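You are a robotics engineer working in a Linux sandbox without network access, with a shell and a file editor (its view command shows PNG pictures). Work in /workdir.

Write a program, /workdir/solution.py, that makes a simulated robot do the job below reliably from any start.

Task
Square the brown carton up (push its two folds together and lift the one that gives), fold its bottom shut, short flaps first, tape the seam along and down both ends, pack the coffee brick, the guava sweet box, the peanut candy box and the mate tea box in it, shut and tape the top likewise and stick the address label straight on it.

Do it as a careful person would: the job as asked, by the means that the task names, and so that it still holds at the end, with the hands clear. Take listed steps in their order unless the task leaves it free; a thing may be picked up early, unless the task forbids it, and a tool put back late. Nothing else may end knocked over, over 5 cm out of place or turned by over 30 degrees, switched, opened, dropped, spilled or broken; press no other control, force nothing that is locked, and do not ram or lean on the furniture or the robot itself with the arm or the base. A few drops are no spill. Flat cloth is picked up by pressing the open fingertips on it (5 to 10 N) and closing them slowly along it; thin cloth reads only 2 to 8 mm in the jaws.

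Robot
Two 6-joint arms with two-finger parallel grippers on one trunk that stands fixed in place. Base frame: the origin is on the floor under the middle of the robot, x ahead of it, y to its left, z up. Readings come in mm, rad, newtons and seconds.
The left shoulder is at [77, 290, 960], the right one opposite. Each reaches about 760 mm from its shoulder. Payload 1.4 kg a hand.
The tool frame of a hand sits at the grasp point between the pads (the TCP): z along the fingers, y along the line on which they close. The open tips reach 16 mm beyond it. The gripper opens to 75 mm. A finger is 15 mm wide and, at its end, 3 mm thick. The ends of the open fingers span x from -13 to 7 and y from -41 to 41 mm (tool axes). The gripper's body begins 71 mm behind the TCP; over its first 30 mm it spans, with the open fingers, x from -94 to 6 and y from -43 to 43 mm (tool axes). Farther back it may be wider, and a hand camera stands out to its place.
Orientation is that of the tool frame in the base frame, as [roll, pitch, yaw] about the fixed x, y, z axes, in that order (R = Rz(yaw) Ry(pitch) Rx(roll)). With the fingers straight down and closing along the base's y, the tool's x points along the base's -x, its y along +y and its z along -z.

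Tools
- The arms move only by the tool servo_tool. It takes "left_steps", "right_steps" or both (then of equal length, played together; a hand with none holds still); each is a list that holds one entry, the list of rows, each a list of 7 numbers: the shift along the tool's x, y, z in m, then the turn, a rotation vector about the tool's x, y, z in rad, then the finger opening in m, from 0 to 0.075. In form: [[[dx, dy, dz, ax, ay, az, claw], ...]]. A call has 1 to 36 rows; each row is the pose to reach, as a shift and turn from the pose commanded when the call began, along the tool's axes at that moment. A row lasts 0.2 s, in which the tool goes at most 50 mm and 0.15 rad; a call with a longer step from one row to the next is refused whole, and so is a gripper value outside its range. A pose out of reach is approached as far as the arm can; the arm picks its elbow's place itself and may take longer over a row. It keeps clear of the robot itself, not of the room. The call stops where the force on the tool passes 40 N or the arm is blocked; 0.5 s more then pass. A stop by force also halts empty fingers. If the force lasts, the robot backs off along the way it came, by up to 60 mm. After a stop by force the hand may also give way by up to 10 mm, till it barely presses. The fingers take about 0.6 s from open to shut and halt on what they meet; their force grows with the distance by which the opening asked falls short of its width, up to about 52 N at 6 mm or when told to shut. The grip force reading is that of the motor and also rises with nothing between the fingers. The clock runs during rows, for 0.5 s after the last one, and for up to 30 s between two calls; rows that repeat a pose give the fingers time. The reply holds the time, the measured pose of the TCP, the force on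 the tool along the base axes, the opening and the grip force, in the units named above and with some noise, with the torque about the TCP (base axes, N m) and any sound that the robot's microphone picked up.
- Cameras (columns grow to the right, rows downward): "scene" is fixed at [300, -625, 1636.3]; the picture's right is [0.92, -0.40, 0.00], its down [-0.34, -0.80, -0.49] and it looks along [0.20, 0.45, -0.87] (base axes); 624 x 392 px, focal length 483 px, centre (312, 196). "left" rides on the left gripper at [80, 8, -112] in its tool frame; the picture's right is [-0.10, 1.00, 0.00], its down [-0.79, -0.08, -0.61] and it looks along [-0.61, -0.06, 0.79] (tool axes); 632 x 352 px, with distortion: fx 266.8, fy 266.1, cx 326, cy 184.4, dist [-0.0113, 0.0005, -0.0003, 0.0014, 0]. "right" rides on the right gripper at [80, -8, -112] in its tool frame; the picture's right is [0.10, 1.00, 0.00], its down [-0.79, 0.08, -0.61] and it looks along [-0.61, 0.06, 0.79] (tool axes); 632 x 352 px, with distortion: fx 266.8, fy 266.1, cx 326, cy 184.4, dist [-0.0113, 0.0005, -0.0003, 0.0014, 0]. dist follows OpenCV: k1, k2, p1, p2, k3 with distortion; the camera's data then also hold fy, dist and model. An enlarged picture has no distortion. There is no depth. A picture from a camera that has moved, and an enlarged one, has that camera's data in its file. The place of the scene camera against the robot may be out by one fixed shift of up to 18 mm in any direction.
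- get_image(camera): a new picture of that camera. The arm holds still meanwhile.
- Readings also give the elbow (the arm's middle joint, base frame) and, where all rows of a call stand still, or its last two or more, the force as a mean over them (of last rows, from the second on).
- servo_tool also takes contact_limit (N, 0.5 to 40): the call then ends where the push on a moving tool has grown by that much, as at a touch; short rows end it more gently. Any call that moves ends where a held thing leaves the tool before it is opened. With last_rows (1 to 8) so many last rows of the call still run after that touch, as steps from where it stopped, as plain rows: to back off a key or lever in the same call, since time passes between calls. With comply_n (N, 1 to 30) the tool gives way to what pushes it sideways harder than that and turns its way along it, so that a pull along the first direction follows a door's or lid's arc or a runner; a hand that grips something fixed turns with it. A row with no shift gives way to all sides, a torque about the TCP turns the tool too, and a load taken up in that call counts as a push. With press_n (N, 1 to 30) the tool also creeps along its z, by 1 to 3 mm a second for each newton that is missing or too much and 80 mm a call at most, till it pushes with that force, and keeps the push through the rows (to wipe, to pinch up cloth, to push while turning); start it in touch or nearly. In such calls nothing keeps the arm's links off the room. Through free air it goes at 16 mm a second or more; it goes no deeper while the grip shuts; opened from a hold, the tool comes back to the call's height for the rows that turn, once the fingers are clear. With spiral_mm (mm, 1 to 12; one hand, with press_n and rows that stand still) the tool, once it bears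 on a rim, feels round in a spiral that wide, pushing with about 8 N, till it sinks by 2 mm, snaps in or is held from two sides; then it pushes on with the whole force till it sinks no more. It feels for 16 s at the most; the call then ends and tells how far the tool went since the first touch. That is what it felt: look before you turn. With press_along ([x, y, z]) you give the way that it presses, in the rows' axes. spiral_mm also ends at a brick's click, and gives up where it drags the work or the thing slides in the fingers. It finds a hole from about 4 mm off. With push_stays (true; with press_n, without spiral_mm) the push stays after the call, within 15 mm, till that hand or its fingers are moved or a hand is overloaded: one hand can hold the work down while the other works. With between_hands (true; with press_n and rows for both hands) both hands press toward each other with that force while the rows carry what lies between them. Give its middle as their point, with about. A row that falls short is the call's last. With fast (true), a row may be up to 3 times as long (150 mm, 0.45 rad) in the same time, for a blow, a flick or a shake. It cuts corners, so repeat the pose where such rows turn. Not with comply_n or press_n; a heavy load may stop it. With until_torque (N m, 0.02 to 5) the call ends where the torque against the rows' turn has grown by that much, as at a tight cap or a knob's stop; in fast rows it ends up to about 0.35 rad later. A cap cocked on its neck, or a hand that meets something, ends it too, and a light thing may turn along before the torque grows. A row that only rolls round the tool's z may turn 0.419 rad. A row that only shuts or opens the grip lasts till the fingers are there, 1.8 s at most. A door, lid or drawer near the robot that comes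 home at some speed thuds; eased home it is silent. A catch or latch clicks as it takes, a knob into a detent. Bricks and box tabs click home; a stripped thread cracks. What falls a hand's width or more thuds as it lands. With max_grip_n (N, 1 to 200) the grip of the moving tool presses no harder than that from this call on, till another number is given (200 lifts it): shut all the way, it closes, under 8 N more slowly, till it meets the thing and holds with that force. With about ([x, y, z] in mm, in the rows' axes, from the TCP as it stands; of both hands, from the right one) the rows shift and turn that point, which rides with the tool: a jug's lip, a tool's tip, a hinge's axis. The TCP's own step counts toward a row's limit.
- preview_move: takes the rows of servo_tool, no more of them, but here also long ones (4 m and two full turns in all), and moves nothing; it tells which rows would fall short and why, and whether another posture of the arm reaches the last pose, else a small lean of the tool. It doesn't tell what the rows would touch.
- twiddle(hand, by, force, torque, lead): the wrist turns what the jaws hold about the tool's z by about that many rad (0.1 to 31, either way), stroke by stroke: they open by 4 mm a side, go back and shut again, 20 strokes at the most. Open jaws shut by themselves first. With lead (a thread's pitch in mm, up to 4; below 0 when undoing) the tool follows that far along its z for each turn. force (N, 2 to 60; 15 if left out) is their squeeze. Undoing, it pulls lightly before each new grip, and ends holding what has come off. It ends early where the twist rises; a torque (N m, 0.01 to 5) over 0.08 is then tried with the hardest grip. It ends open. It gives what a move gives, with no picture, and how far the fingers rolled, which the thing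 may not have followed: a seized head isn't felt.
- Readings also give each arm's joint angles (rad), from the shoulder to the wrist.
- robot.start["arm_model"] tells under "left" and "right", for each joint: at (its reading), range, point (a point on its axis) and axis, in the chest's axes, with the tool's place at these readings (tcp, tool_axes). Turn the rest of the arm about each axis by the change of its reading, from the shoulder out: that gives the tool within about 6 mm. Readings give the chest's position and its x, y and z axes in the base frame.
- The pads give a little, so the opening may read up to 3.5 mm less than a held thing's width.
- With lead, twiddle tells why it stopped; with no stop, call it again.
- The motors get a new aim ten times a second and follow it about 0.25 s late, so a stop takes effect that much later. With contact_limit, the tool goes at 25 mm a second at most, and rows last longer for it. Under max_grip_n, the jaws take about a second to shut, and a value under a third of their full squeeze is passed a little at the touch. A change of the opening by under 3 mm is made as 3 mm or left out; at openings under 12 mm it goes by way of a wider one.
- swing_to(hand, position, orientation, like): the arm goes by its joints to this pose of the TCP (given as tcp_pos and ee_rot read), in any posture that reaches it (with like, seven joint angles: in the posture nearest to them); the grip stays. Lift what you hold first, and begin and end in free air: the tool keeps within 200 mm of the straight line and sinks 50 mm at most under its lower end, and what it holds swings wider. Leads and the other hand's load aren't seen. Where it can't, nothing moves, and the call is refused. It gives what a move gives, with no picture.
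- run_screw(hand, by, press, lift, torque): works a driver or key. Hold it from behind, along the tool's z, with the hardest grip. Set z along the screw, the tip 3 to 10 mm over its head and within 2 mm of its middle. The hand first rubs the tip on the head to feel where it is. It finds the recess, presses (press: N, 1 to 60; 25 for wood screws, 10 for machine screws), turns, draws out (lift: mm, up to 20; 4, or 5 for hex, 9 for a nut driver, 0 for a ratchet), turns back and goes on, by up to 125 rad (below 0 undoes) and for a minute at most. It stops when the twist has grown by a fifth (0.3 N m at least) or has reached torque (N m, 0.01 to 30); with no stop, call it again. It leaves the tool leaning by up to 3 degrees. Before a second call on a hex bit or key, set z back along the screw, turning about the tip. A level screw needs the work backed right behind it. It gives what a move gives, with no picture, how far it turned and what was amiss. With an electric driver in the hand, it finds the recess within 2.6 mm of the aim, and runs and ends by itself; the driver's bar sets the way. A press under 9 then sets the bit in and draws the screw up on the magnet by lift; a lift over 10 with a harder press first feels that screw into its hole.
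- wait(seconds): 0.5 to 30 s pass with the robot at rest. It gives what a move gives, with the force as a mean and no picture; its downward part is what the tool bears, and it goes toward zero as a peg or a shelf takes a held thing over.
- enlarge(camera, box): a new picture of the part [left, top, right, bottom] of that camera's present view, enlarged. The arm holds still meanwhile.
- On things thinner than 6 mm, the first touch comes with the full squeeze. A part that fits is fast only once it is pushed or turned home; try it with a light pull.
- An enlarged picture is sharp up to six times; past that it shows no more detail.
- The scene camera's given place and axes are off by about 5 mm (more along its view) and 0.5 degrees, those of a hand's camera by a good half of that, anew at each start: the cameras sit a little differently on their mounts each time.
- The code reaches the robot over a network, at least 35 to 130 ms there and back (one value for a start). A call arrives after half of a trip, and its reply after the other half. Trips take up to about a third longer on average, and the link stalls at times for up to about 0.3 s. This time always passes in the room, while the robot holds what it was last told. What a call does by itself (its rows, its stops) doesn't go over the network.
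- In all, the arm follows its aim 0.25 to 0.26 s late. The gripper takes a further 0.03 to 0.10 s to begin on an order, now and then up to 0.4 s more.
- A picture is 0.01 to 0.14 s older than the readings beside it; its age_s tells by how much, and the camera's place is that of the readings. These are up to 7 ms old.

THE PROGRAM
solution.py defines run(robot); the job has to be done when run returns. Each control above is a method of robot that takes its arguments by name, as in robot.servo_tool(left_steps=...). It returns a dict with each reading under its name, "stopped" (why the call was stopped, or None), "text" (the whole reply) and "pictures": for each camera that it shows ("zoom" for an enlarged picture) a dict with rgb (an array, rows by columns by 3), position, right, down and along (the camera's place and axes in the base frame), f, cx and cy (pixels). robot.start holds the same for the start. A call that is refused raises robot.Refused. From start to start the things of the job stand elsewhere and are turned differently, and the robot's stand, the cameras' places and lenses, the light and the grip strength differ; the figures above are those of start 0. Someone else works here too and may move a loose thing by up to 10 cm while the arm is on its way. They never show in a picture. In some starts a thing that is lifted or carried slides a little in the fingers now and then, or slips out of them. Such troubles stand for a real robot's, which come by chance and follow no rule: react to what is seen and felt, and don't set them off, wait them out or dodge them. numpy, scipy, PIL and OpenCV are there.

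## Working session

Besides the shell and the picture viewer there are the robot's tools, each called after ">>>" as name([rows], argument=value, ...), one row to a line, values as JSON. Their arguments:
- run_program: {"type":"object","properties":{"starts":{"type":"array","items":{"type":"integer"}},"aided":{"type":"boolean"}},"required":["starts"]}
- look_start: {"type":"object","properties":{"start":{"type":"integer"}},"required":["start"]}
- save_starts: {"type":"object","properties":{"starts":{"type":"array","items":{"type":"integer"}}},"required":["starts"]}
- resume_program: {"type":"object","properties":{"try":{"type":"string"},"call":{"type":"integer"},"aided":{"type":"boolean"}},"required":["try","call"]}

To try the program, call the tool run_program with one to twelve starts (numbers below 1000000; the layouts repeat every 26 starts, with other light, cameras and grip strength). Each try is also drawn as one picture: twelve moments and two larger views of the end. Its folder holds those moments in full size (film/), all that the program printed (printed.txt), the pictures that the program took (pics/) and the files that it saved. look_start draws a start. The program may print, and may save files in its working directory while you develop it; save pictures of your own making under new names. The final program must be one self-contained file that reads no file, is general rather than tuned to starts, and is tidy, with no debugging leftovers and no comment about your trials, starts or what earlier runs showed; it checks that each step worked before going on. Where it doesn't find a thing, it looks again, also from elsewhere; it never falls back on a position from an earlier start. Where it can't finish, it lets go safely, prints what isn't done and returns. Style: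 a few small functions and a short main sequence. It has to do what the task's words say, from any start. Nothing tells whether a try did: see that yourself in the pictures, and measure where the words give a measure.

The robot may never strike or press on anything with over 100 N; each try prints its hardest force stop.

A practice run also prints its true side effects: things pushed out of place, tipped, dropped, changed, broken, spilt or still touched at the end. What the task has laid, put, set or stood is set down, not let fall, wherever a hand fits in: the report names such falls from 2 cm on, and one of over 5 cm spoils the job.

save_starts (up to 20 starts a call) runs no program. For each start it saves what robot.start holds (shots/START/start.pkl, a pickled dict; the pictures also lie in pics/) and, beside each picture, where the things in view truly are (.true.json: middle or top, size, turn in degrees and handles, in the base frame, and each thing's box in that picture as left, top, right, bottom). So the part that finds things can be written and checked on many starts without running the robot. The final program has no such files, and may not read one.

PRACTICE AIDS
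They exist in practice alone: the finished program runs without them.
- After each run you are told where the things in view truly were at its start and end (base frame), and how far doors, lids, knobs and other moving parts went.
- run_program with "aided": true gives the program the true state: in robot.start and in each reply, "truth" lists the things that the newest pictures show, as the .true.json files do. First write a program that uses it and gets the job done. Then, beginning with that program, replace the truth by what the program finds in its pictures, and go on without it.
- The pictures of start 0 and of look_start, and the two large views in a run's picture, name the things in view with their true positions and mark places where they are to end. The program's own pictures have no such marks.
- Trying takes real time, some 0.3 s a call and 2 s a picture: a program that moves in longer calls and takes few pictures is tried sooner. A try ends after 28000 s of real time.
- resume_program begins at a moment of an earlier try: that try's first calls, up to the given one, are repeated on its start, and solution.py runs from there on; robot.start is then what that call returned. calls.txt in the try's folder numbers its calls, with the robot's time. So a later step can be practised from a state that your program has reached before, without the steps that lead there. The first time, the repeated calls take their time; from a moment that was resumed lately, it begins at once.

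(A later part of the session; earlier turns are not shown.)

```bash
cd /workdir && cat solution.py && cat src/j_square.py
```

```text
import sys; sys.path.insert(0,'/workdir/dev')
from shim import *
OPT.update(truth=False,gun=False)
def run(robot): runner(robot, range(0,2))
# ---------------------------------------------------------------- squaring the carton up

LOWER_TIP, UPPER_TIP = vec(0, -4.5, 16), vec(0, 8, 16)  # of the right hand, opened by 9 mm, at the fold


def ground(carton, frame=None):
    """The frame on the table under the middle of the lying carton's lowest wall, x to the right."""
    frame = carton.frame if frame is None else frame
    return flat(*(frame @ carton.hinge("near") @ pose(-50.5 * Z))[:2, 3], TABLE, heading(frame[:3, 0]))


def at_left_fold(base, x=-103, z=0):
    return base @ tip_at((x, -28, z), aim(0, 27, -90))


def at_right_fold(base, angle, out=0, up=0):
    """The right hand with its upper fingertip on the fold that rises."""
    spot = vec(100 + out, -28, 4 + up) + rot(Y, -max(angle, 2)) @ (150 * X)
    return base @ tip_at(spot, aim(160, np.interp(angle, (15, 60), (37, 25)), 90), UPPER_TIP)


def place_to_square(job):
    """Where the flat carton lies in reach of both hands, with room for the left one beside the tray."""
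    (front, edge), (x, y) = nearest_corner(job, "tray"), job.carton.frame[:2, 3]
    left_fold = min(edge - 64, nearest_corner(job, "feeder")[1] - 25, max(y + 175, -120))
    x = max(min(x, 460 if left_fold > -140 else 430, nearest_corner(job, "label")[0] - 80), front + 50, 390)
    return job.carton.placed(x, left_fold - 175, -90, 90)


def gun_aside(job, busy, grips):
    """Sees to it that the gun lies clear of busy points, where it can be taken by these grips; near its own place."""
    busy, outline = cKDTree(np.vstack([job.clutter, *busy])), skin(job.gun.solids, 15)

    def ease(place):
        room = min(room_at_gun(job, place, grip, 60) for grip in grips)
        return min(room, gap(at(place, outline), busy) / 2 - 2) if room > 0 else room

    right_gun(job)
    if ease(job.gun.frame) < 5:
        x = job.gun_home[0, 3]
        places = [flat(x + dx, y, TABLE, yaw) for dx, y, yaw in product(range(-80, 21, 20), range(-510, -720, -15), range(-15, 61, 15))]
        places.sort(key=lambda place: abs(heading(place[:3, 0]) - 45) * 5 + apart(place, job.gun_home)[0])
        move_gun(job, best(places, ease, 12))


def gun_at_hand(job):
    """The gun lies ready for taping, with room round the carton."""
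    gun_aside(job, [skin([drum(*job.carton.frame[:2, 3], 245, (TABLE, TABLE + 20))])], [AHEAD, REVERSED])


def drag(job, place):
    """Draws the flat carton toward a place with open fingertips. It turns best about a corner of its lowest wall."""
    carton, obstacles = job.carton, job.obstacles(*SIDE, job.carton)
    seen, high = carton.frame, 2 * (carton.frame[2, 3] - TABLE)
    start = ground(carton) @ pose((75, 0, 6), rot(X, 90))
    end = blend(start, place, min(1, 60 / max(apart(start, place)[1], 1)))
    grips = [tip_at((x, 5, z), rot(X, -90) @ aim(toward)) for x, z in ((25, 48), (25, -48), (-60, 48)) for toward in range(0, 360, 45)]
    hand, grip = best(list(product(("right", "left"), grips)),
                      lambda how: job.ease(how[0], [start @ how[1], end @ how[1]], obstacles, 75, 14), 14)
    job.travel(hand, job.raised(hand, start @ grip, high + 30), 75)
    if not job.glance(carton, [hand]) or apart(seen, carton.frame)[0] > 15:
        raise Missed("the carton is no longer where it was", carton)
    job.go(hand, [pose(8 * Z) @ start @ grip, loaded(hand, start @ grip, -8 * Z)], speed=50)
    grip = inv(start) @ job.read(hand)
    force = 4 * unit(at(end @ grip, TIP) - at(start @ grip, TIP)) - 7 * Z
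    job.go(hand, [loaded(hand, blend(start, end, share) @ grip, force) for share in np.linspace(0, 1, 5)], speed=70, spin=25)
    lag = (at(end @ grip, TIP) - at(job.read(hand), TIP)) * (1, 1, 0)
    job.go(hand, pose(lag) @ job.goal[hand], speed=40)
    job.go(hand, [job.read(hand), job.raised(hand, job.read(hand), high + 30)], speed=70)
    carton.frame = end @ inv(start) @ seen


def meet_folds(job, base, angle):
    """Brings the fingertips to the folds. A flat carton's hinge is felt from the table. Gives the shifted base."""
    job.travel("left", at_left_fold(base, -115, 25), 0)
    job.travel("right", at_right_fold(base, angle, 20, 18), 9)
    for hand in SIDE:
        job.settle(hand)
    sink = -3 if angle < 3.5 else 3
    for x, out in ((-114, 16), (-94, 0)):
        job.move({"left": at_left_fold(base, x), "right": at_right_fold(base, angle, out, sink)}, speed=30)
    along, left = base[:3, 0], job.read("left")
    job.move({"left": loaded("left", left, 10 * along - 4 * Z),
              "right": loaded("right", pose(max(0, -sink) * Z) @ job.read("right"), -10 * along, UPPER_TIP)}, speed=30)
    off = (at(job.read("right"), UPPER_TIP) - at(at_right_fold(base, angle), UPPER_TIP)) @ along
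    return pose(off * along) @ base, left


def open_up(job):
    """Pushes the folds together and lifts the right one, then folds on past square, as the creases spring back."""
    carton = job.carton
    first = carton.angles["corner"]
    base, left = meet_folds(job, ground(carton), first)
    along = base[:3, 0]

    def push_to(angle, force):
        tool = at_right_fold(base, angle)
        return loaded("right", tool, base[:3, :3] @ force, UPPER_TIP)

    for angle in [angle for angle in (6, 10, 15, 25, 40, 55, 70, 80, 90) if angle > first]:
        force, way = min(24, 200 / angle + 4), unit(200 * X + rot(Y, -angle) @ (150 * X))
        job.move({"left": loaded("left", left, force * along - 4 * Z),
                  "right": push_to(angle, -force * way - np.interp(angle, (40, 70), (0, 3)) * Z)}, speed=50)
        if angle > 20 and norm(at(job.read("right"), UPPER_TIP) - at(at_right_fold(base, angle), UPPER_TIP)) > 22:
            raise Missed("the fold didn't give")
    clear = min(nearest_corner(job, name)[1] for name in ("tray", "feeder")) - 95
    aside = pose(max(0, base[1, 3] + 100 - clear) * along)
    base, left, due = aside @ base, job.raised("left", aside @ left, 8), at(aside @ job.read("left"), TIP)
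    job.move({"left": loaded("left", left, 5 * along), "right": push_to(90, vec(-3, 0, -3))}, speed=40)
    base = pose((at(job.read("left"), TIP) - due) @ along * along) @ base
    job.go("right", push_to(90, vec(-2.5, 0, -13)), speed=40)
    job.go("left", [job.raised("left", pose(-12 * along) @ left, 60), job.raised("left", pose(-40 * along) @ left, 110)])
    carton.angles["corner"] = 138
    carton.frame = base @ carton.placed(75 * np.cos(np.radians(138)), 0, 0, 90, -TABLE)
    job.park("left")
    job.go("right", [push_to(angle, rot(Y, -angle) @ X * np.interp(angle, (95, 120), (-13, -6.5)) - 2.5 * X)
                     for angle in (100, 110, 120, 130, 140)], speed=50, hold=2)
    job.go("right", [push_to(angle, rot(Y, -angle) @ (-4 * X)) for angle in range(140, 95, -10)], speed=70)
    job.shift("right", 40 * Z + 30 * along, speed=60)
    carton.angles["corner"] = 85
    carton.frame = base @ carton.placed(6, 0, 0, 90, -TABLE)


def folds_in_reach(job):
    base, obstacles = ground(job.carton), job.obstacles(*SIDE, job.carton)
    return min(job.ease("left", [at_left_fold(base, -115, z) for z in (0, 25)], obstacles, 0),
               job.ease("right", [at_right_fold(base, *how) for how in ((0, 20), (45, 0), (90, 0))], obstacles, 10)) > 4


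def square_up(job):
    carton, place = job.carton, place_to_square(job)
    base = ground(carton, place)

    def act():
        if near_to(ground(carton), base, 12, 5) or near_to(ground(carton), base, 25, 9) and folds_in_reach(job):
            open_up(job)
        else:
            drag(job, place)

    hand = [job.body("right", at_right_fold(base, 0, out, -3), 10) for out in (0, 18)]
    gun_aside(job, hand + [skin(carton.parts(frame)) for frame in (place, carton.frame)], [AHEAD])
    persist(job, carton, lambda: carton.angles["corner"] > 76, act, tries=20)
```

>>> run_program(starts=[122,148,120,106,105,107,109], aided=true)

```text
start 122: the program ran to its end; ended at 286 s after 156 calls; force stops 0; side effects: none; picture: runs/124_start122/film.png
truly, at the start (base frame, mm): brown carton middle [411.0, -346.0, 742.0], turned 20.0 degrees; coffee brick middle [377.0, -12.0, 764.0], turned 9.0 degrees; brown carton inside top [427.0, -388.0, 818.0], turned 20.0 degrees; guava sweet box middle [476.0, 0.0, 761.0], turned 4.0 degrees; peanut candy box middle [366.0, 74.0, 763.0], turned 6.0 degrees; mate tea box middle [466.0, 86.0, 764.0], turned 10.0 degrees; address label middle [572.0, 0.0, 815.0], turned -90.0 degrees; brown carton left top flap middle [358.0, -275.0, 748.0], turned to 0.0 degrees (shut 90.0, open 0.0); brown carton front top flap middle [381.0, -263.0, 742.0], turned to 0.0 degrees (shut 90.0, open 0.0); brown carton left wall middle [388.0, -355.0, 748.0], turned to 2.0 degrees (shut 90.0, open 0.0); brown carton left bottom flap middle [417.0, -435.0, 748.0], turned to 0.0 degrees (shut 90.0, open 0.0); brown carton back top flap middle [521.0, -211.0, 751.0], turned to 0.0 degrees (shut 90.0, open 0.0); brown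 carton front bottom flap middle [442.0, -430.0, 742.0], turned to 0.0 degrees (shut 90.0, open 0.0); brown carton back wall middle [552.0, -294.0, 751.0], turned to 178.0 degrees (shut 90.0, open 0.0); brown carton right top flap middle [546.0, -206.0, 744.0], turned to -0.0 degrees (shut 90.0, open 0.0); brown carton back bottom flap middle [583.0, -378.0, 751.0], turned to 0.0 degrees (shut 90.0, open 0.0)
truly, at the end (base frame, mm): brown carton middle [439.0, -249.0, 742.0], turned -91.0 degrees; coffee brick middle [377.0, -12.0, 764.0], turned 9.0 degrees; guava sweet box middle [476.0, 0.0, 761.0], turned 4.0 degrees; peanut candy box middle [366.0, 74.0, 763.0], turned 6.0 degrees; mate tea box middle [466.0, 86.0, 764.0], turned 10.0 degrees; address label middle [572.0, 0.0, 815.0], turned -90.0 degrees; brown carton back bottom flap middle [350.0, -273.0, 893.0], turned to 0.5 degrees (shut 90.0, open 0.0); brown carton back wall middle [439.0, -274.0, 893.0], turned to 99.7 degrees (shut 90.0, open 0.0); brown carton left bottom flap middle [356.0, -159.0, 818.0], turned to 0.3 degrees (shut 90.0, open 0.0); brown carton left wall middle [440.0, -159.0, 818.0], turned to 80.3 degrees (shut 90.0, open 0.0); brown carton right bottom flap middle [353.0, -362.0, 817.0], turned to -0.1 degrees (shut 90.0, open 0.0); brown carton right wall middle [438.0, -363.0, 817.0], turned to 80.3 degrees (shut 90.0, open 0.0); brown carton left top flap middle [525.0, -161.0, 818.0], turned to 0.7 degrees (shut 90.0, open 0.0); brown carton back top flap middle [528.0, -275.0, 893.0], turned to 0.0 degrees (shut 90.0, open 0.0); brown carton right top flap middle [523.0, -364.0, 817.0], turned to 0.0 degrees (shut 90.0, open 0.0); pantry tray middle [421.0, 37.0, 746.0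], turned 7.0 degrees
truly, parts that move: brown carton left top flap turns from 90 (shut) to 0 (open) degrees: 0 at the start, 0 to 0.7 on the way, 0.7 at the end; brown carton front top flap turns from 90 (shut) to 0 (open) degrees: 0 at the start, 0 to 0 on the way, 0 at the end; brown carton left wall turns from 90 (shut) to 0 (open) degrees: 2 at the start, 2 to 135 on the way, 80.3 at the end; brown carton left bottom flap turns from 90 (shut) to 0 (open) degrees: 0 at the start, 0 to 0.3 on the way, 0.3 at the end; brown carton back top flap turns from 90 (shut) to 0 (open) degrees: 0 at the start, 0 to 0 on the way, 0 at the end; brown carton front bottom flap turns from 90 (shut) to 0 (open) degrees: 0 at the start, 0 to 0.8 on the way, 0.8 at the end; brown carton back wall turns from 90 (shut) to 0 (open) degrees: 178 at the start, 45 to 178 on the way, 99.7 at the end; brown carton right top flap turns from 90 (shut) to 0 (open) degrees: -0 at the start, -0 to -0 on the way, 0 at the end

start 148: the program ran to its end; ended at 332 s after 168 calls; force stops 0; side effects: none; picture: runs/124_start148/film.png
truly, at the start (base frame, mm): brown carton middle [412.0, -346.0, 742.0], turned 20.0 degrees; coffee brick middle [377.0, -12.0, 764.0], turned 9.0 degrees; brown carton inside top [427.0, -388.0, 818.0], turned 20.0 degrees; guava sweet box middle [476.0, 0.0, 761.0], turned 4.0 degrees; peanut candy box middle [366.0, 74.0, 763.0], turned 6.0 degrees; mate tea box middle [465.0, 86.0, 764.0], turned 10.0 degrees; address label middle [572.0, 0.0, 815.0], turned -90.0 degrees; brown carton left top flap middle [359.0, -275.0, 748.0], turned to 0.0 degrees (shut 90.0, open 0.0); brown carton front top flap middle [381.0, -263.0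, 742.0], turned to 0.0 degrees (shut 90.0, open 0.0); brown carton left wall middle [388.0, -355.0, 748.0], turned to 2.0 degrees (shut 90.0, open 0.0); brown carton left bottom flap middle [417.0, -435.0, 748.0], turned to 0.0 degrees (shut 90.0, open 0.0); brown carton front bottom flap middle [442.0, -430.0, 742.0], turned to 0.0 degrees (shut 90.0, open 0.0); brown carton back top flap middle [521.0, -211.0, 751.0], turned to 0.0 degrees (shut 90.0, open 0.0); brown carton back wall middle [552.0, -294.0, 751.0], turned to 178.0 degrees (shut 90.0, open 0.0); brown carton right top flap middle [546.0, -206.0, 744.0], turned to -0.0 degrees (shut 90.0, open 0.0); brown carton back bottom flap middle [583.0, -378.0, 751.0], turned to 0.0 degrees (shut 90.0, open 0.0)
truly, at the end (base frame, mm): brown carton middle [438.0, -240.0, 742.0], turned -89.0 degrees; coffee brick middle [377.0, -12.0, 764.0], turned 9.0 degrees; guava sweet box middle [476.0, 0.0, 761.0], turned 4.0 degrees; peanut candy box middle [366.0, 74.0, 763.0], turned 6.0 degrees; mate tea box middle [465.0, 86.0, 764.0], turned 10.0 degrees; address label middle [572.0, 0.0, 815.0], turned -90.0 degrees; brown carton back bottom flap middle [350.0, -268.0, 893.0], turned to 0.5 degrees (shut 90.0, open 0.0); brown carton back wall middle [439.0, -267.0, 893.0], turned to 100.5 degrees (shut 90.0, open 0.0); brown carton left bottom flap middle [352.0, -152.0, 818.0], turned to 0.3 degrees (shut 90.0, open 0.0); brown carton left wall middle [437.0, -151.0, 818.0], turned to 79.5 degrees (shut 90.0, open 0.0); brown carton right bottom flap middle [354.0, -356.0, 817.0], turned to -0.1 degrees (shut 90.0, open 0.0); brown carton right wall middle [439.0, -355.0, 817.0], turned to 79.5 degrees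 (shut 90.0, open 0.0); brown carton left top flap middle [522.0, -151.0, 818.0], turned to 1.3 degrees (shut 90.0, open 0.0); brown carton back top flap middle [527.0, -266.0, 893.0], turned to 0.0 degrees (shut 90.0, open 0.0); brown carton right top flap middle [524.0, -354.0, 817.0], turned to -0.0 degrees (shut 90.0, open 0.0); pantry tray middle [421.0, 37.0, 746.0], turned 7.0 degrees
truly, parts that move: brown carton left top flap turns from 90 (shut) to 0 (open) degrees: 0 at the start, 0 to 1.5 on the way, 1.3 at the end; brown carton front top flap turns from 90 (shut) to 0 (open) degrees: 0 at the start, 0 to 0.1 on the way, 0.1 at the end; brown carton left wall turns from 90 (shut) to 0 (open) degrees: 2 at the start, 2 to 135 on the way, 79.5 at the end; brown carton left bottom flap turns from 90 (shut) to 0 (open) degrees: 0 at the start, 0 to 0.3 on the way, 0.3 at the end; brown carton front bottom flap turns from 90 (shut) to 0 (open) degrees: 0 at the start, 0 to 0.5 on the way, 0.5 at the end; brown carton back top flap turns from 90 (shut) to 0 (open) degrees: 0 at the start, 0 to 0 on the way, 0 at the end; brown carton back wall turns from 90 (shut) to 0 (open) degrees: 178 at the start, 45 to 178 on the way, 100.5 at the end; brown carton right top flap turns from 90 (shut) to 0 (open) degrees: -0 at the start, -0 to -0 on the way, -0 at the end

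start 120: the program ran to its end; ended at 294 s after 158 calls; force stops 0; side effects: none; picture: runs/124_start120/film.png
truly, at the start (base frame, mm): brown carton middle [454.0, -233.0, 742.0], turned -110.0 degrees; coffee brick middle [383.0, 108.0, 764.0], turned -88.0 degrees; brown carton inside top [412.0, -217.0, 818.0], turned -110.0 degrees; guava sweet box middle [383.0, 8.0, 761.0], turned -93.0 degrees; peanut candy box middle [469.0, 109.0, 763.0], turned -91.0 degrees; mate tea box middle [469.0, 9.0, 764.0], turned -87.0 degrees; address label middle [562.0, 61.0, 815.0], turned -84.0 degrees; brown carton front bottom flap middle [371.0, -202.0, 742.0], turned to 0.0 degrees (shut 90.0, open 0.0); brown carton back bottom flap middle [319.0, -343.0, 751.0], turned to 0.0 degrees (shut 90.0, open 0.0); brown carton left bottom flap middle [383.0, -180.0, 748.0], turned to 0.0 degrees (shut 90.0, open 0.0); brown carton back wall middle [402.0, -374.0, 751.0], turned to 178.0 degrees (shut 90.0, open 0.0); brown carton left wall middle [463.0, -209.0, 748.0], turned to 2.0 degrees (shut 90.0, open 0.0); brown carton left top flap middle [542.0, -238.0, 748.0], turned to 0.0 degrees (shut 90.0, open 0.0); brown carton front top flap middle [537.0, -263.0, 742.0], turned to 0.0 degrees (shut 90.0, open 0.0); brown carton back top flap middle [486.0, -404.0, 751.0], turned to 0.0 degrees (shut 90.0, open 0.0); pantry tray middle [426.0, 58.0, 746.0], turned -90.0 degrees
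truly, at the end (base frame, mm): brown carton middle [438.0, -219.0, 742.0], turned -96.0 degrees; coffee brick middle [383.0, 108.0, 764.0], turned -88.0 degrees; guava sweet box middle [383.0, 8.0, 761.0], turned -93.0 degrees; peanut candy box middle [469.0, 109.0, 763.0], turned -91.0 degrees; mate tea box middle [469.0, 9.0, 764.0], turned -87.0 degrees; address label middle [562.0, 61.0, 815.0], turned -84.0 degrees; brown carton back bottom flap middle [347.0, -235.0, 893.0], turned to 0.5 degrees (shut 90.0, open 0.0); brown carton right bottom flap middle [341.0, -324.0, 817.0], turned to -0.1 degrees (shut 90.0, open 0.0); brown carton left bottom flap middle [363.0, -121.0, 818.0], turned to 0.0 degrees (shut 90.0, open 0.0); brown carton back wall middle [435.0, -244.0, 893.0], turned to 99.7 degrees (shut 90.0, open 0.0); brown carton left wall middle [447.0, -131.0, 818.0], turned to 80.3 degrees (shut 90.0, open 0.0); brown carton right wall middle [425.0, -333.0, 817.0], turned to 80.3 degrees (shut 90.0, open 0.0); brown carton left top flap middle [532.0, -140.0, 818.0], turned to 0.0 degrees (shut 90.0, open 0.0); brown carton back top flap middle [523.0, -254.0, 893.0], turned to 0.0 degrees (shut 90.0, open 0.0); brown carton right top flap middle [510.0, -342.0, 817.0], turned to -0.0 degrees (shut 90.0, open 0.0); brown carton front bottom flap middle [349.0, -210.0, 742.0], turned to 1.0 degrees (shut 90.0, open 0.0)
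truly, parts that move: brown carton front bottom flap turns from 90 (shut) to 0 (open) degrees: 0 at the start, 0 to 1.1 on the way, 1 at the end; brown carton back bottom flap turns from 90 (shut) to 0 (open) degrees: 0 at the start, 0 to 0.5 on the way, 0.5 at the end; brown carton left bottom flap turns from 90 (shut) to 0 (open) degrees: 0 at the start, 0 to 0 on the way, 0 at the end; brown carton back wall turns from 90 (shut) to 0 (open) degrees: 178 at the start, 45 to 178 on the way, 99.7 at the end; brown carton left wall turns from 90 (shut) to 0 (open) degrees: 2 at the start, 2 to 135 on the way, 80.3 at the end; brown carton left top flap turns from 90 (shut) to 0 (open) degrees: 0 at the start, 0 to 0 on the way, 0 at the end; brown carton front top flap turns from 90 (shut) to 0 (open) degrees: 0 at the start, 0 to 0 on the way, 0 at the end; brown carton back top flap turns from 90 (shut) to 0 (open) degrees: 0 at the start, 0 to 0 on the way, 0 at the end

start 106: the program ran to its end; ended at 208 s after 110 calls; force stops 0; side effects: none; picture: runs/124_start106/film.png
truly, at the start (base frame, mm): brown carton middle [431.0, -190.0, 742.0], turned -90.0 degrees; coffee brick middle [374.0, 162.0, 764.0], turned -94.0 degrees; brown carton inside top [386.0, -190.0, 818.0], turned -90.0 degrees; guava sweet box middle [363.0, 63.0, 761.0], turned -99.0 degrees; peanut candy box middle [460.0, 153.0, 763.0], turned -97.0 degrees; mate tea box middle [449.0, 53.0, 764.0], turned -93.0 degrees; address label middle [576.0, 83.0, 815.0], turned -113.0 degrees; brown carton left bottom flap middle [346.0, -166.0, 748.0], turned to 0.0 degrees (shut 90.0, open 0.0); brown carton front bottom flap middle [342.0, -191.0, 742.0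], turned to 0.0 degrees (shut 90.0, open 0.0); pantry tray middle [412.0, 108.0, 746.0], turned -96.0 degrees; brown carton left wall middle [431.0, -165.0, 748.0], turned to 2.0 degrees (shut 90.0, open 0.0); brown carton back bottom flap middle [343.0, -341.0, 751.0], turned to 0.0 degrees (shut 90.0, open 0.0); brown carton left top flap middle [516.0, -164.0, 748.0], turned to 0.0 degrees (shut 90.0, open 0.0); brown carton front top flap middle [520.0, -189.0, 742.0], turned to 0.0 degrees (shut 90.0, open 0.0); brown carton right bottom flap middle [348.0, -366.0, 744.0], turned to -0.0 degrees (shut 90.0, open 0.0); brown carton back wall middle [432.0, -340.0, 751.0], turned to 178.0 degrees (shut 90.0, open 0.0)
truly, at the end (base frame, mm): brown carton middle [433.0, -212.0, 742.0], turned -89.0 degrees; coffee brick middle [374.0, 162.0, 764.0], turned -94.0 degrees; guava sweet box middle [363.0, 63.0, 761.0], turned -99.0 degrees; peanut candy box middle [460.0, 153.0, 763.0], turned -97.0 degrees; mate tea box middle [449.0, 53.0, 764.0], turned -93.0 degrees; address label middle [576.0, 83.0, 815.0], turned -113.0 degrees; brown carton back bottom flap middle [345.0, -237.0, 894.0], turned to 0.0 degrees (shut 90.0, open 0.0); brown carton right bottom flap middle [351.0, -327.0, 817.0], turned to -0.0 degrees (shut 90.0, open 0.0); brown carton back wall middle [434.0, -235.0, 894.0], turned to 98.7 degrees (shut 90.0, open 0.0); brown carton right wall middle [436.0, -326.0, 818.0], turned to 81.3 degrees (shut 90.0, open 0.0); brown carton left bottom flap middle [347.0, -124.0, 818.0], turned to 0.0 degrees (shut 90.0, open 0.0); brown carton left wall middle [431.0, -122.0, 818.0], turned to 81.3 degrees (shut 90.0, open 0.0); brown carton back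 top flap middle [523.0, -233.0, 894.0], turned to 0.0 degrees (shut 90.0, open 0.0); brown carton left top flap middle [516.0, -120.0, 818.0], turned to 0.0 degrees (shut 90.0, open 0.0); brown carton right top flap middle [521.0, -324.0, 817.0], turned to -0.0 degrees (shut 90.0, open 0.0); brown carton front bottom flap middle [345.0, -214.0, 742.0], turned to 0.1 degrees (shut 90.0, open 0.0)
truly, parts that move: brown carton left bottom flap turns from 90 (shut) to 0 (open) degrees: 0 at the start, 0 to 0 on the way, 0 at the end; brown carton front bottom flap turns from 90 (shut) to 0 (open) degrees: 0 at the start, 0 to 0.1 on the way, 0.1 at the end; brown carton left wall turns from 90 (shut) to 0 (open) degrees: 2 at the start, 2 to 135 on the way, 81.3 at the end; brown carton back bottom flap turns from 90 (shut) to 0 (open) degrees: 0 at the start, 0 to 0 on the way, 0 at the end; brown carton left top flap turns from 90 (shut) to 0 (open) degrees: 0 at the start, 0 to 0 on the way, 0 at the end; brown carton front top flap turns from 90 (shut) to 0 (open) degrees: 0 at the start, 0 to 0.1 on the way, 0.1 at the end; brown carton right bottom flap turns from 90 (shut) to 0 (open) degrees: -0 at the start, -0 to -0 on the way, -0 at the end; brown carton back wall turns from 90 (shut) to 0 (open) degrees: 178 at the start, 45 to 178 on the way, 98.7 at the end

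start 105: the program ran to its end; ended at 241 s after 121 calls; force stops 0; side effects: none; picture: runs/124_start105/film.png
truly, at the start (base frame, mm): brown carton middle [426.0, -95.0, 742.0], turned -87.0 degrees; coffee brick middle [372.0, 210.0, 764.0], turned -88.0 degrees; brown carton inside top [382.0, -97.0, 818.0], turned -87.0 degrees; guava sweet box middle [372.0, 110.0, 761.0], turned -93.0 degrees; peanut candy box middle [458.0, 210.0, 763.0], turned -91.0 degrees; mate tea box middle [458.0, 110.0, 764.0], turned -87.0 degrees; address label middle [570.0, 156.0, 815.0], turned -80.0 degrees; brown carton left bottom flap middle [340.0, -74.0, 748.0], turned to 0.0 degrees (shut 90.0, open 0.0); brown carton front bottom flap middle [337.0, -100.0, 742.0], turned to 0.0 degrees (shut 90.0, open 0.0); pantry tray middle [415.0, 160.0, 746.0], turned -90.0 degrees; brown carton back bottom flap middle [345.0, -249.0, 751.0], turned to 0.0 degrees (shut 90.0, open 0.0); brown carton left wall middle [425.0, -70.0, 748.0], turned to 2.0 degrees (shut 90.0, open 0.0); brown carton right bottom flap middle [350.0, -274.0, 744.0], turned to -0.0 degrees (shut 90.0, open 0.0); brown carton back wall middle [434.0, -245.0, 751.0], turned to 178.0 degrees (shut 90.0, open 0.0); brown carton right wall middle [435.0, -270.0, 744.0], turned to 2.0 degrees (shut 90.0, open 0.0); brown carton left top flap middle [510.0, -66.0, 748.0], turned to 0.0 degrees (shut 90.0, open 0.0)
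truly, at the end (base frame, mm): brown carton middle [431.0, -146.0, 742.0], turned -88.0 degrees; coffee brick middle [372.0, 210.0, 764.0], turned -88.0 degrees; guava sweet box middle [372.0, 110.0, 761.0], turned -93.0 degrees; peanut candy box middle [458.0, 210.0, 763.0], turned -91.0 degrees; mate tea box middle [458.0, 110.0, 764.0], turned -87.0 degrees; address label middle [570.0, 156.0, 815.0], turned -80.0 degrees; brown carton back bottom flap middle [343.0, -171.0, 894.0], turned to 0.5 degrees (shut 90.0, open 0.0); brown carton right bottom flap middle [351.0, -262.0, 817.0], turned to -0.1 degrees (shut 90.0, open 0.0); brown carton back wall middle [432.0, -168.0, 894.0], turned to 98.4 degrees (shut 90.0, open 0.0); brown carton right wall middle [435.0, -259.0, 818.0], turned to 81.6 degrees (shut 90.0, open 0.0); brown carton left bottom flap middle [342.0, -59.0, 818.0], turned to 0.0 degrees (shut 90.0, open 0.0); brown carton left wall middle [427.0, -55.0, 818.0], turned to 81.6 degrees (shut 90.0, open 0.0); brown carton back top flap middle [520.0, -164.0, 894.0], turned to 0.0 degrees (shut 90.0, open 0.0); brown carton left top flap middle [512.0, -51.0, 818.0], turned to 0.0 degrees (shut 90.0, open 0.0); brown carton right top flap middle [520.0, -255.0, 817.0], turned to 0.0 degrees (shut 90.0, open 0.0); brown carton front bottom flap middle [342.0, -150.0, 742.0], turned to 0.1 degrees (shut 90.0, open 0.0)
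truly, parts that move: brown carton left bottom flap turns from 90 (shut) to 0 (open) degrees: 0 at the start, 0 to 0 on the way, 0 at the end; brown carton front bottom flap turns from 90 (shut) to 0 (open) degrees: 0 at the start, 0 to 0.1 on the way, 0.1 at the end; brown carton back bottom flap turns from 90 (shut) to 0 (open) degrees: 0 at the start, 0 to 0.6 on the way, 0.5 at the end; brown carton left wall turns from 90 (shut) to 0 (open) degrees: 2 at the start, 2 to 135 on the way, 81.6 at the end; brown carton right bottom flap turns from 90 (shut) to 0 (open) degrees: -0 at the start, -0.1 to -0 on the way, -0.1 at the end; brown carton back wall turns from 90 (shut) to 0 (open) degrees: 178 at the start, 45 to 178 on the way, 98.4 at the end; brown carton right wall turns from 90 (shut) to 0 (open) degrees: 2 at the start, 2 to 135 on the way, 81.6 at the end; brown carton left top flap turns from 90 (shut) to 0 (open) degrees: 0 at the start, 0 to 0 on the way, 0 at the end

start 107: the program ran to its end; ended at 234 s after 123 calls; force stops 0; side effects: none; picture: runs/124_start107/film.png
truly, at the start (base frame, mm): brown carton middle [510.0, -150.0, 742.0], turned -90.0 degrees; coffee brick middle [400.0, 189.0, 764.0], turned -79.0 degrees; brown carton inside top [465.0, -150.0, 818.0], turned -90.0 degrees; guava sweet box middle [417.0, 90.0, 761.0], turned -84.0 degrees; peanut candy box middle [485.0, 203.0, 763.0], turned -82.0 degrees; mate tea box middle [502.0, 105.0, 764.0], turned -78.0 degrees; address label middle [622.0, 100.0, 815.0], turned -90.0 degrees; brown carton left bottom flap middle [425.0, -125.0, 748.0], turned to 0.0 degrees (shut 90.0, open 0.0); brown carton front bottom flap middle [421.0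, -150.0, 742.0], turned to 0.0 degrees (shut 90.0, open 0.0); brown carton left wall middle [510.0, -125.0, 748.0], turned to 2.0 degrees (shut 90.0, open 0.0); brown carton back bottom flap middle [421.0, -300.0, 751.0], turned to 0.0 degrees (shut 90.0, open 0.0); brown carton back wall middle [510.0, -300.0, 751.0], turned to 178.0 degrees (shut 90.0, open 0.0); brown carton left top flap middle [595.0, -125.0, 748.0], turned to 0.0 degrees (shut 90.0, open 0.0); brown carton front top flap middle [599.0, -150.0, 742.0], turned to 0.0 degrees (shut 90.0, open 0.0); pantry tray middle [451.0, 147.0, 746.0], turned -81.0 degrees; brown carton back top flap middle [599.0, -300.0, 751.0], turned to 0.0 degrees (shut 90.0, open 0.0)
truly, at the end (base frame, mm): brown carton middle [463.0, -156.0, 742.0], turned -93.0 degrees; coffee brick middle [400.0, 189.0, 764.0], turned -79.0 degrees; guava sweet box middle [417.0, 90.0, 761.0], turned -84.0 degrees; peanut candy box middle [485.0, 203.0, 763.0], turned -82.0 degrees; mate tea box middle [502.0, 105.0, 764.0], turned -78.0 degrees; address label middle [622.0, 100.0, 815.0], turned -90.0 degrees; brown carton back bottom flap middle [373.0, -177.0, 893.0], turned to 0.5 degrees (shut 90.0, open 0.0); brown carton back wall middle [462.0, -181.0, 893.0], turned to 99.4 degrees (shut 90.0, open 0.0); brown carton left bottom flap middle [382.0, -63.0, 818.0], turned to 0.0 degrees (shut 90.0, open 0.0); brown carton left wall middle [466.0, -67.0, 818.0], turned to 80.6 degrees (shut 90.0, open 0.0); brown carton right bottom flap middle [373.0, -267.0, 817.0], turned to -0.1 degrees (shut 90.0, open 0.0); brown carton right wall middle [458.0, -270.0, 817.0], turned to 80.6 degrees (shut 90.0, open 0.0); brown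 carton left top flap middle [551.0, -71.0, 818.0], turned to 0.8 degrees (shut 90.0, open 0.0); brown carton back top flap middle [550.0, -185.0, 893.0], turned to 0.0 degrees (shut 90.0, open 0.0); brown carton right top flap middle [542.0, -274.0, 817.0], turned to -0.0 degrees (shut 90.0, open 0.0); brown carton front bottom flap middle [374.0, -153.0, 742.0], turned to 1.1 degrees (shut 90.0, open 0.0)
truly, parts that move: brown carton left bottom flap turns from 90 (shut) to 0 (open) degrees: 0 at the start, 0 to 0 on the way, 0 at the end; brown carton front bottom flap turns from 90 (shut) to 0 (open) degrees: 0 at the start, 0 to 1.2 on the way, 1.1 at the end; brown carton left wall turns from 90 (shut) to 0 (open) degrees: 2 at the start, 2 to 135 on the way, 80.6 at the end; brown carton back bottom flap turns from 90 (shut) to 0 (open) degrees: 0 at the start, 0 to 0.5 on the way, 0.5 at the end; brown carton back wall turns from 90 (shut) to 0 (open) degrees: 178 at the start, 45 to 178 on the way, 99.4 at the end; brown carton left top flap turns from 90 (shut) to 0 (open) degrees: 0 at the start, 0 to 0.8 on the way, 0.8 at the end; brown carton front top flap turns from 90 (shut) to 0 (open) degrees: 0 at the start, 0 to 0.1 on the way, 0.1 at the end; brown carton back top flap turns from 90 (shut) to 0 (open) degrees: 0 at the start, 0 to 0 on the way, 0 at the end

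start 109: the program ran to its end; ended at 234 s after 121 calls; force stops 0; side effects: none; picture: runs/124_start109/film.png
truly, at the start (base frame, mm): coffee brick middle [322.0, 60.0, 764.0], turned -88.0 degrees; brown carton inside top [383.0, -222.0, 818.0], turned -88.0 degrees; guava sweet box middle [322.0, -40.0, 761.0], turned -93.0 degrees; peanut candy box middle [408.0, 60.0, 763.0], turned -91.0 degrees; mate tea box middle [408.0, -40.0, 764.0], turned -87.0 degrees; address label middle [522.0, 0.0, 815.0], turned -90.0 degrees; brown carton left bottom flap middle [342.0, -198.0, 748.0], turned to 0.0 degrees (shut 90.0, open 0.0); brown carton front bottom flap middle [339.0, -224.0, 742.0], turned to 0.0 degrees (shut 90.0, open 0.0); brown carton left wall middle [427.0, -195.0, 748.0], turned to 2.0 degrees (shut 90.0, open 0.0); brown carton back bottom flap middle [344.0, -373.0, 751.0], turned to 0.0 degrees (shut 90.0, open 0.0); brown carton back wall middle [433.0, -370.0, 751.0], turned to 178.0 degrees (shut 90.0, open 0.0); brown carton left top flap middle [512.0, -192.0, 748.0], turned to 0.0 degrees (shut 90.0, open 0.0); brown carton front top flap middle [516.0, -217.0, 742.0], turned to 0.0 degrees (shut 90.0, open 0.0); brown carton right bottom flap middle [349.0, -398.0, 744.0], turned to -0.0 degrees (shut 90.0, open 0.0); brown carton right wall middle [434.0, -396.0, 744.0], turned to 2.0 degrees (shut 90.0, open 0.0); brown carton back top flap middle [522.0, -367.0, 751.0], turned to 0.0 degrees (shut 90.0, open 0.0)
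truly, at the end (base frame, mm): brown carton middle [394.0, -268.0, 742.0], turned -91.0 degrees; coffee brick middle [322.0, 60.0, 764.0], turned -88.0 degrees; guava sweet box middle [322.0, -40.0, 761.0], turned -93.0 degrees; peanut candy box middle [408.0, 60.0, 763.0], turned -91.0 degrees; mate tea box middle [408.0, -40.0, 764.0], turned -87.0 degrees; address label middle [522.0, 0.0, 815.0], turned -90.0 degrees; brown carton back bottom flap middle [304.0, -292.0, 893.0], turned to 0.4 degrees (shut 90.0, open 0.0); brown carton back wall middle [393.0, -295.0, 893.0], turned to 100.2 degrees (shut 90.0, open 0.0); brown carton left bottom flap middle [311.0, -178.0, 818.0], turned to 0.0 degrees (shut 90.0, open 0.0); brown carton right bottom flap middle [306.0, -381.0, 817.0], turned to -0.0 degrees (shut 90.0, open 0.0); brown carton left wall middle [396.0, -180.0, 818.0], turned to 79.8 degrees (shut 90.0, open 0.0); brown carton right wall middle [391.0, -383.0, 817.0], turned to 79.8 degrees (shut 90.0, open 0.0); brown carton back top flap middle [482.0, -297.0, 893.0], turned to 0.0 degrees (shut 90.0, open 0.0); brown carton left top flap middle [481.0, -183.0, 818.0], turned to 1.3 degrees (shut 90.0, open 0.0); brown carton right top flap middle [476.0, -385.0, 817.0], turned to -0.0 degrees (shut 90.0, open 0.0); brown carton front bottom flap middle [305.0, -266.0, 742.0], turned to 0.3 degrees (shut 90.0, open 0.0)
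truly, parts that move: brown carton left bottom flap turns from 90 (shut) to 0 (open) degrees: 0 at the start, 0 to 0 on the way, 0 at the end; brown carton front bottom flap turns from 90 (shut) to 0 (open) degrees: 0 at the start, 0 to 0.3 on the way, 0.3 at the end; brown carton left wall turns from 90 (shut) to 0 (open) degrees: 2 at the start, 2 to 135 on the way, 79.8 at the end; brown carton back bottom flap turns from 90 (shut) to 0 (open) degrees: 0 at the start, 0 to 0.5 on the way, 0.4 at the end; brown carton back wall turns from 90 (shut) to 0 (open) degrees: 178 at the start, 45 to 178 on the way, 100.2 at the end; brown carton left top flap turns from 90 (shut) to 0 (open) degrees: 0 at the start, 0 to 1.9 on the way, 1.3 at the end; brown carton front top flap turns from 90 (shut) to 0 (open) degrees: 0 at the start, 0 to 0 on the way, 0 at the end; brown carton right bottom flap turns from 90 (shut) to 0 (open) degrees: -0 at the start, -0.1 to -0 on the way, -0 at the end
```

```bash
cd /workdir && for s in 122 148 120 106 105 107 109; do echo == $s; grep -E "#|PRINT|!!|NOT SEEN" runs/124_start$s/log.txt | cut -c1-160; done
```

```text
== 122
== 148
== 120
== 106
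== 105
== 107
== 109
```

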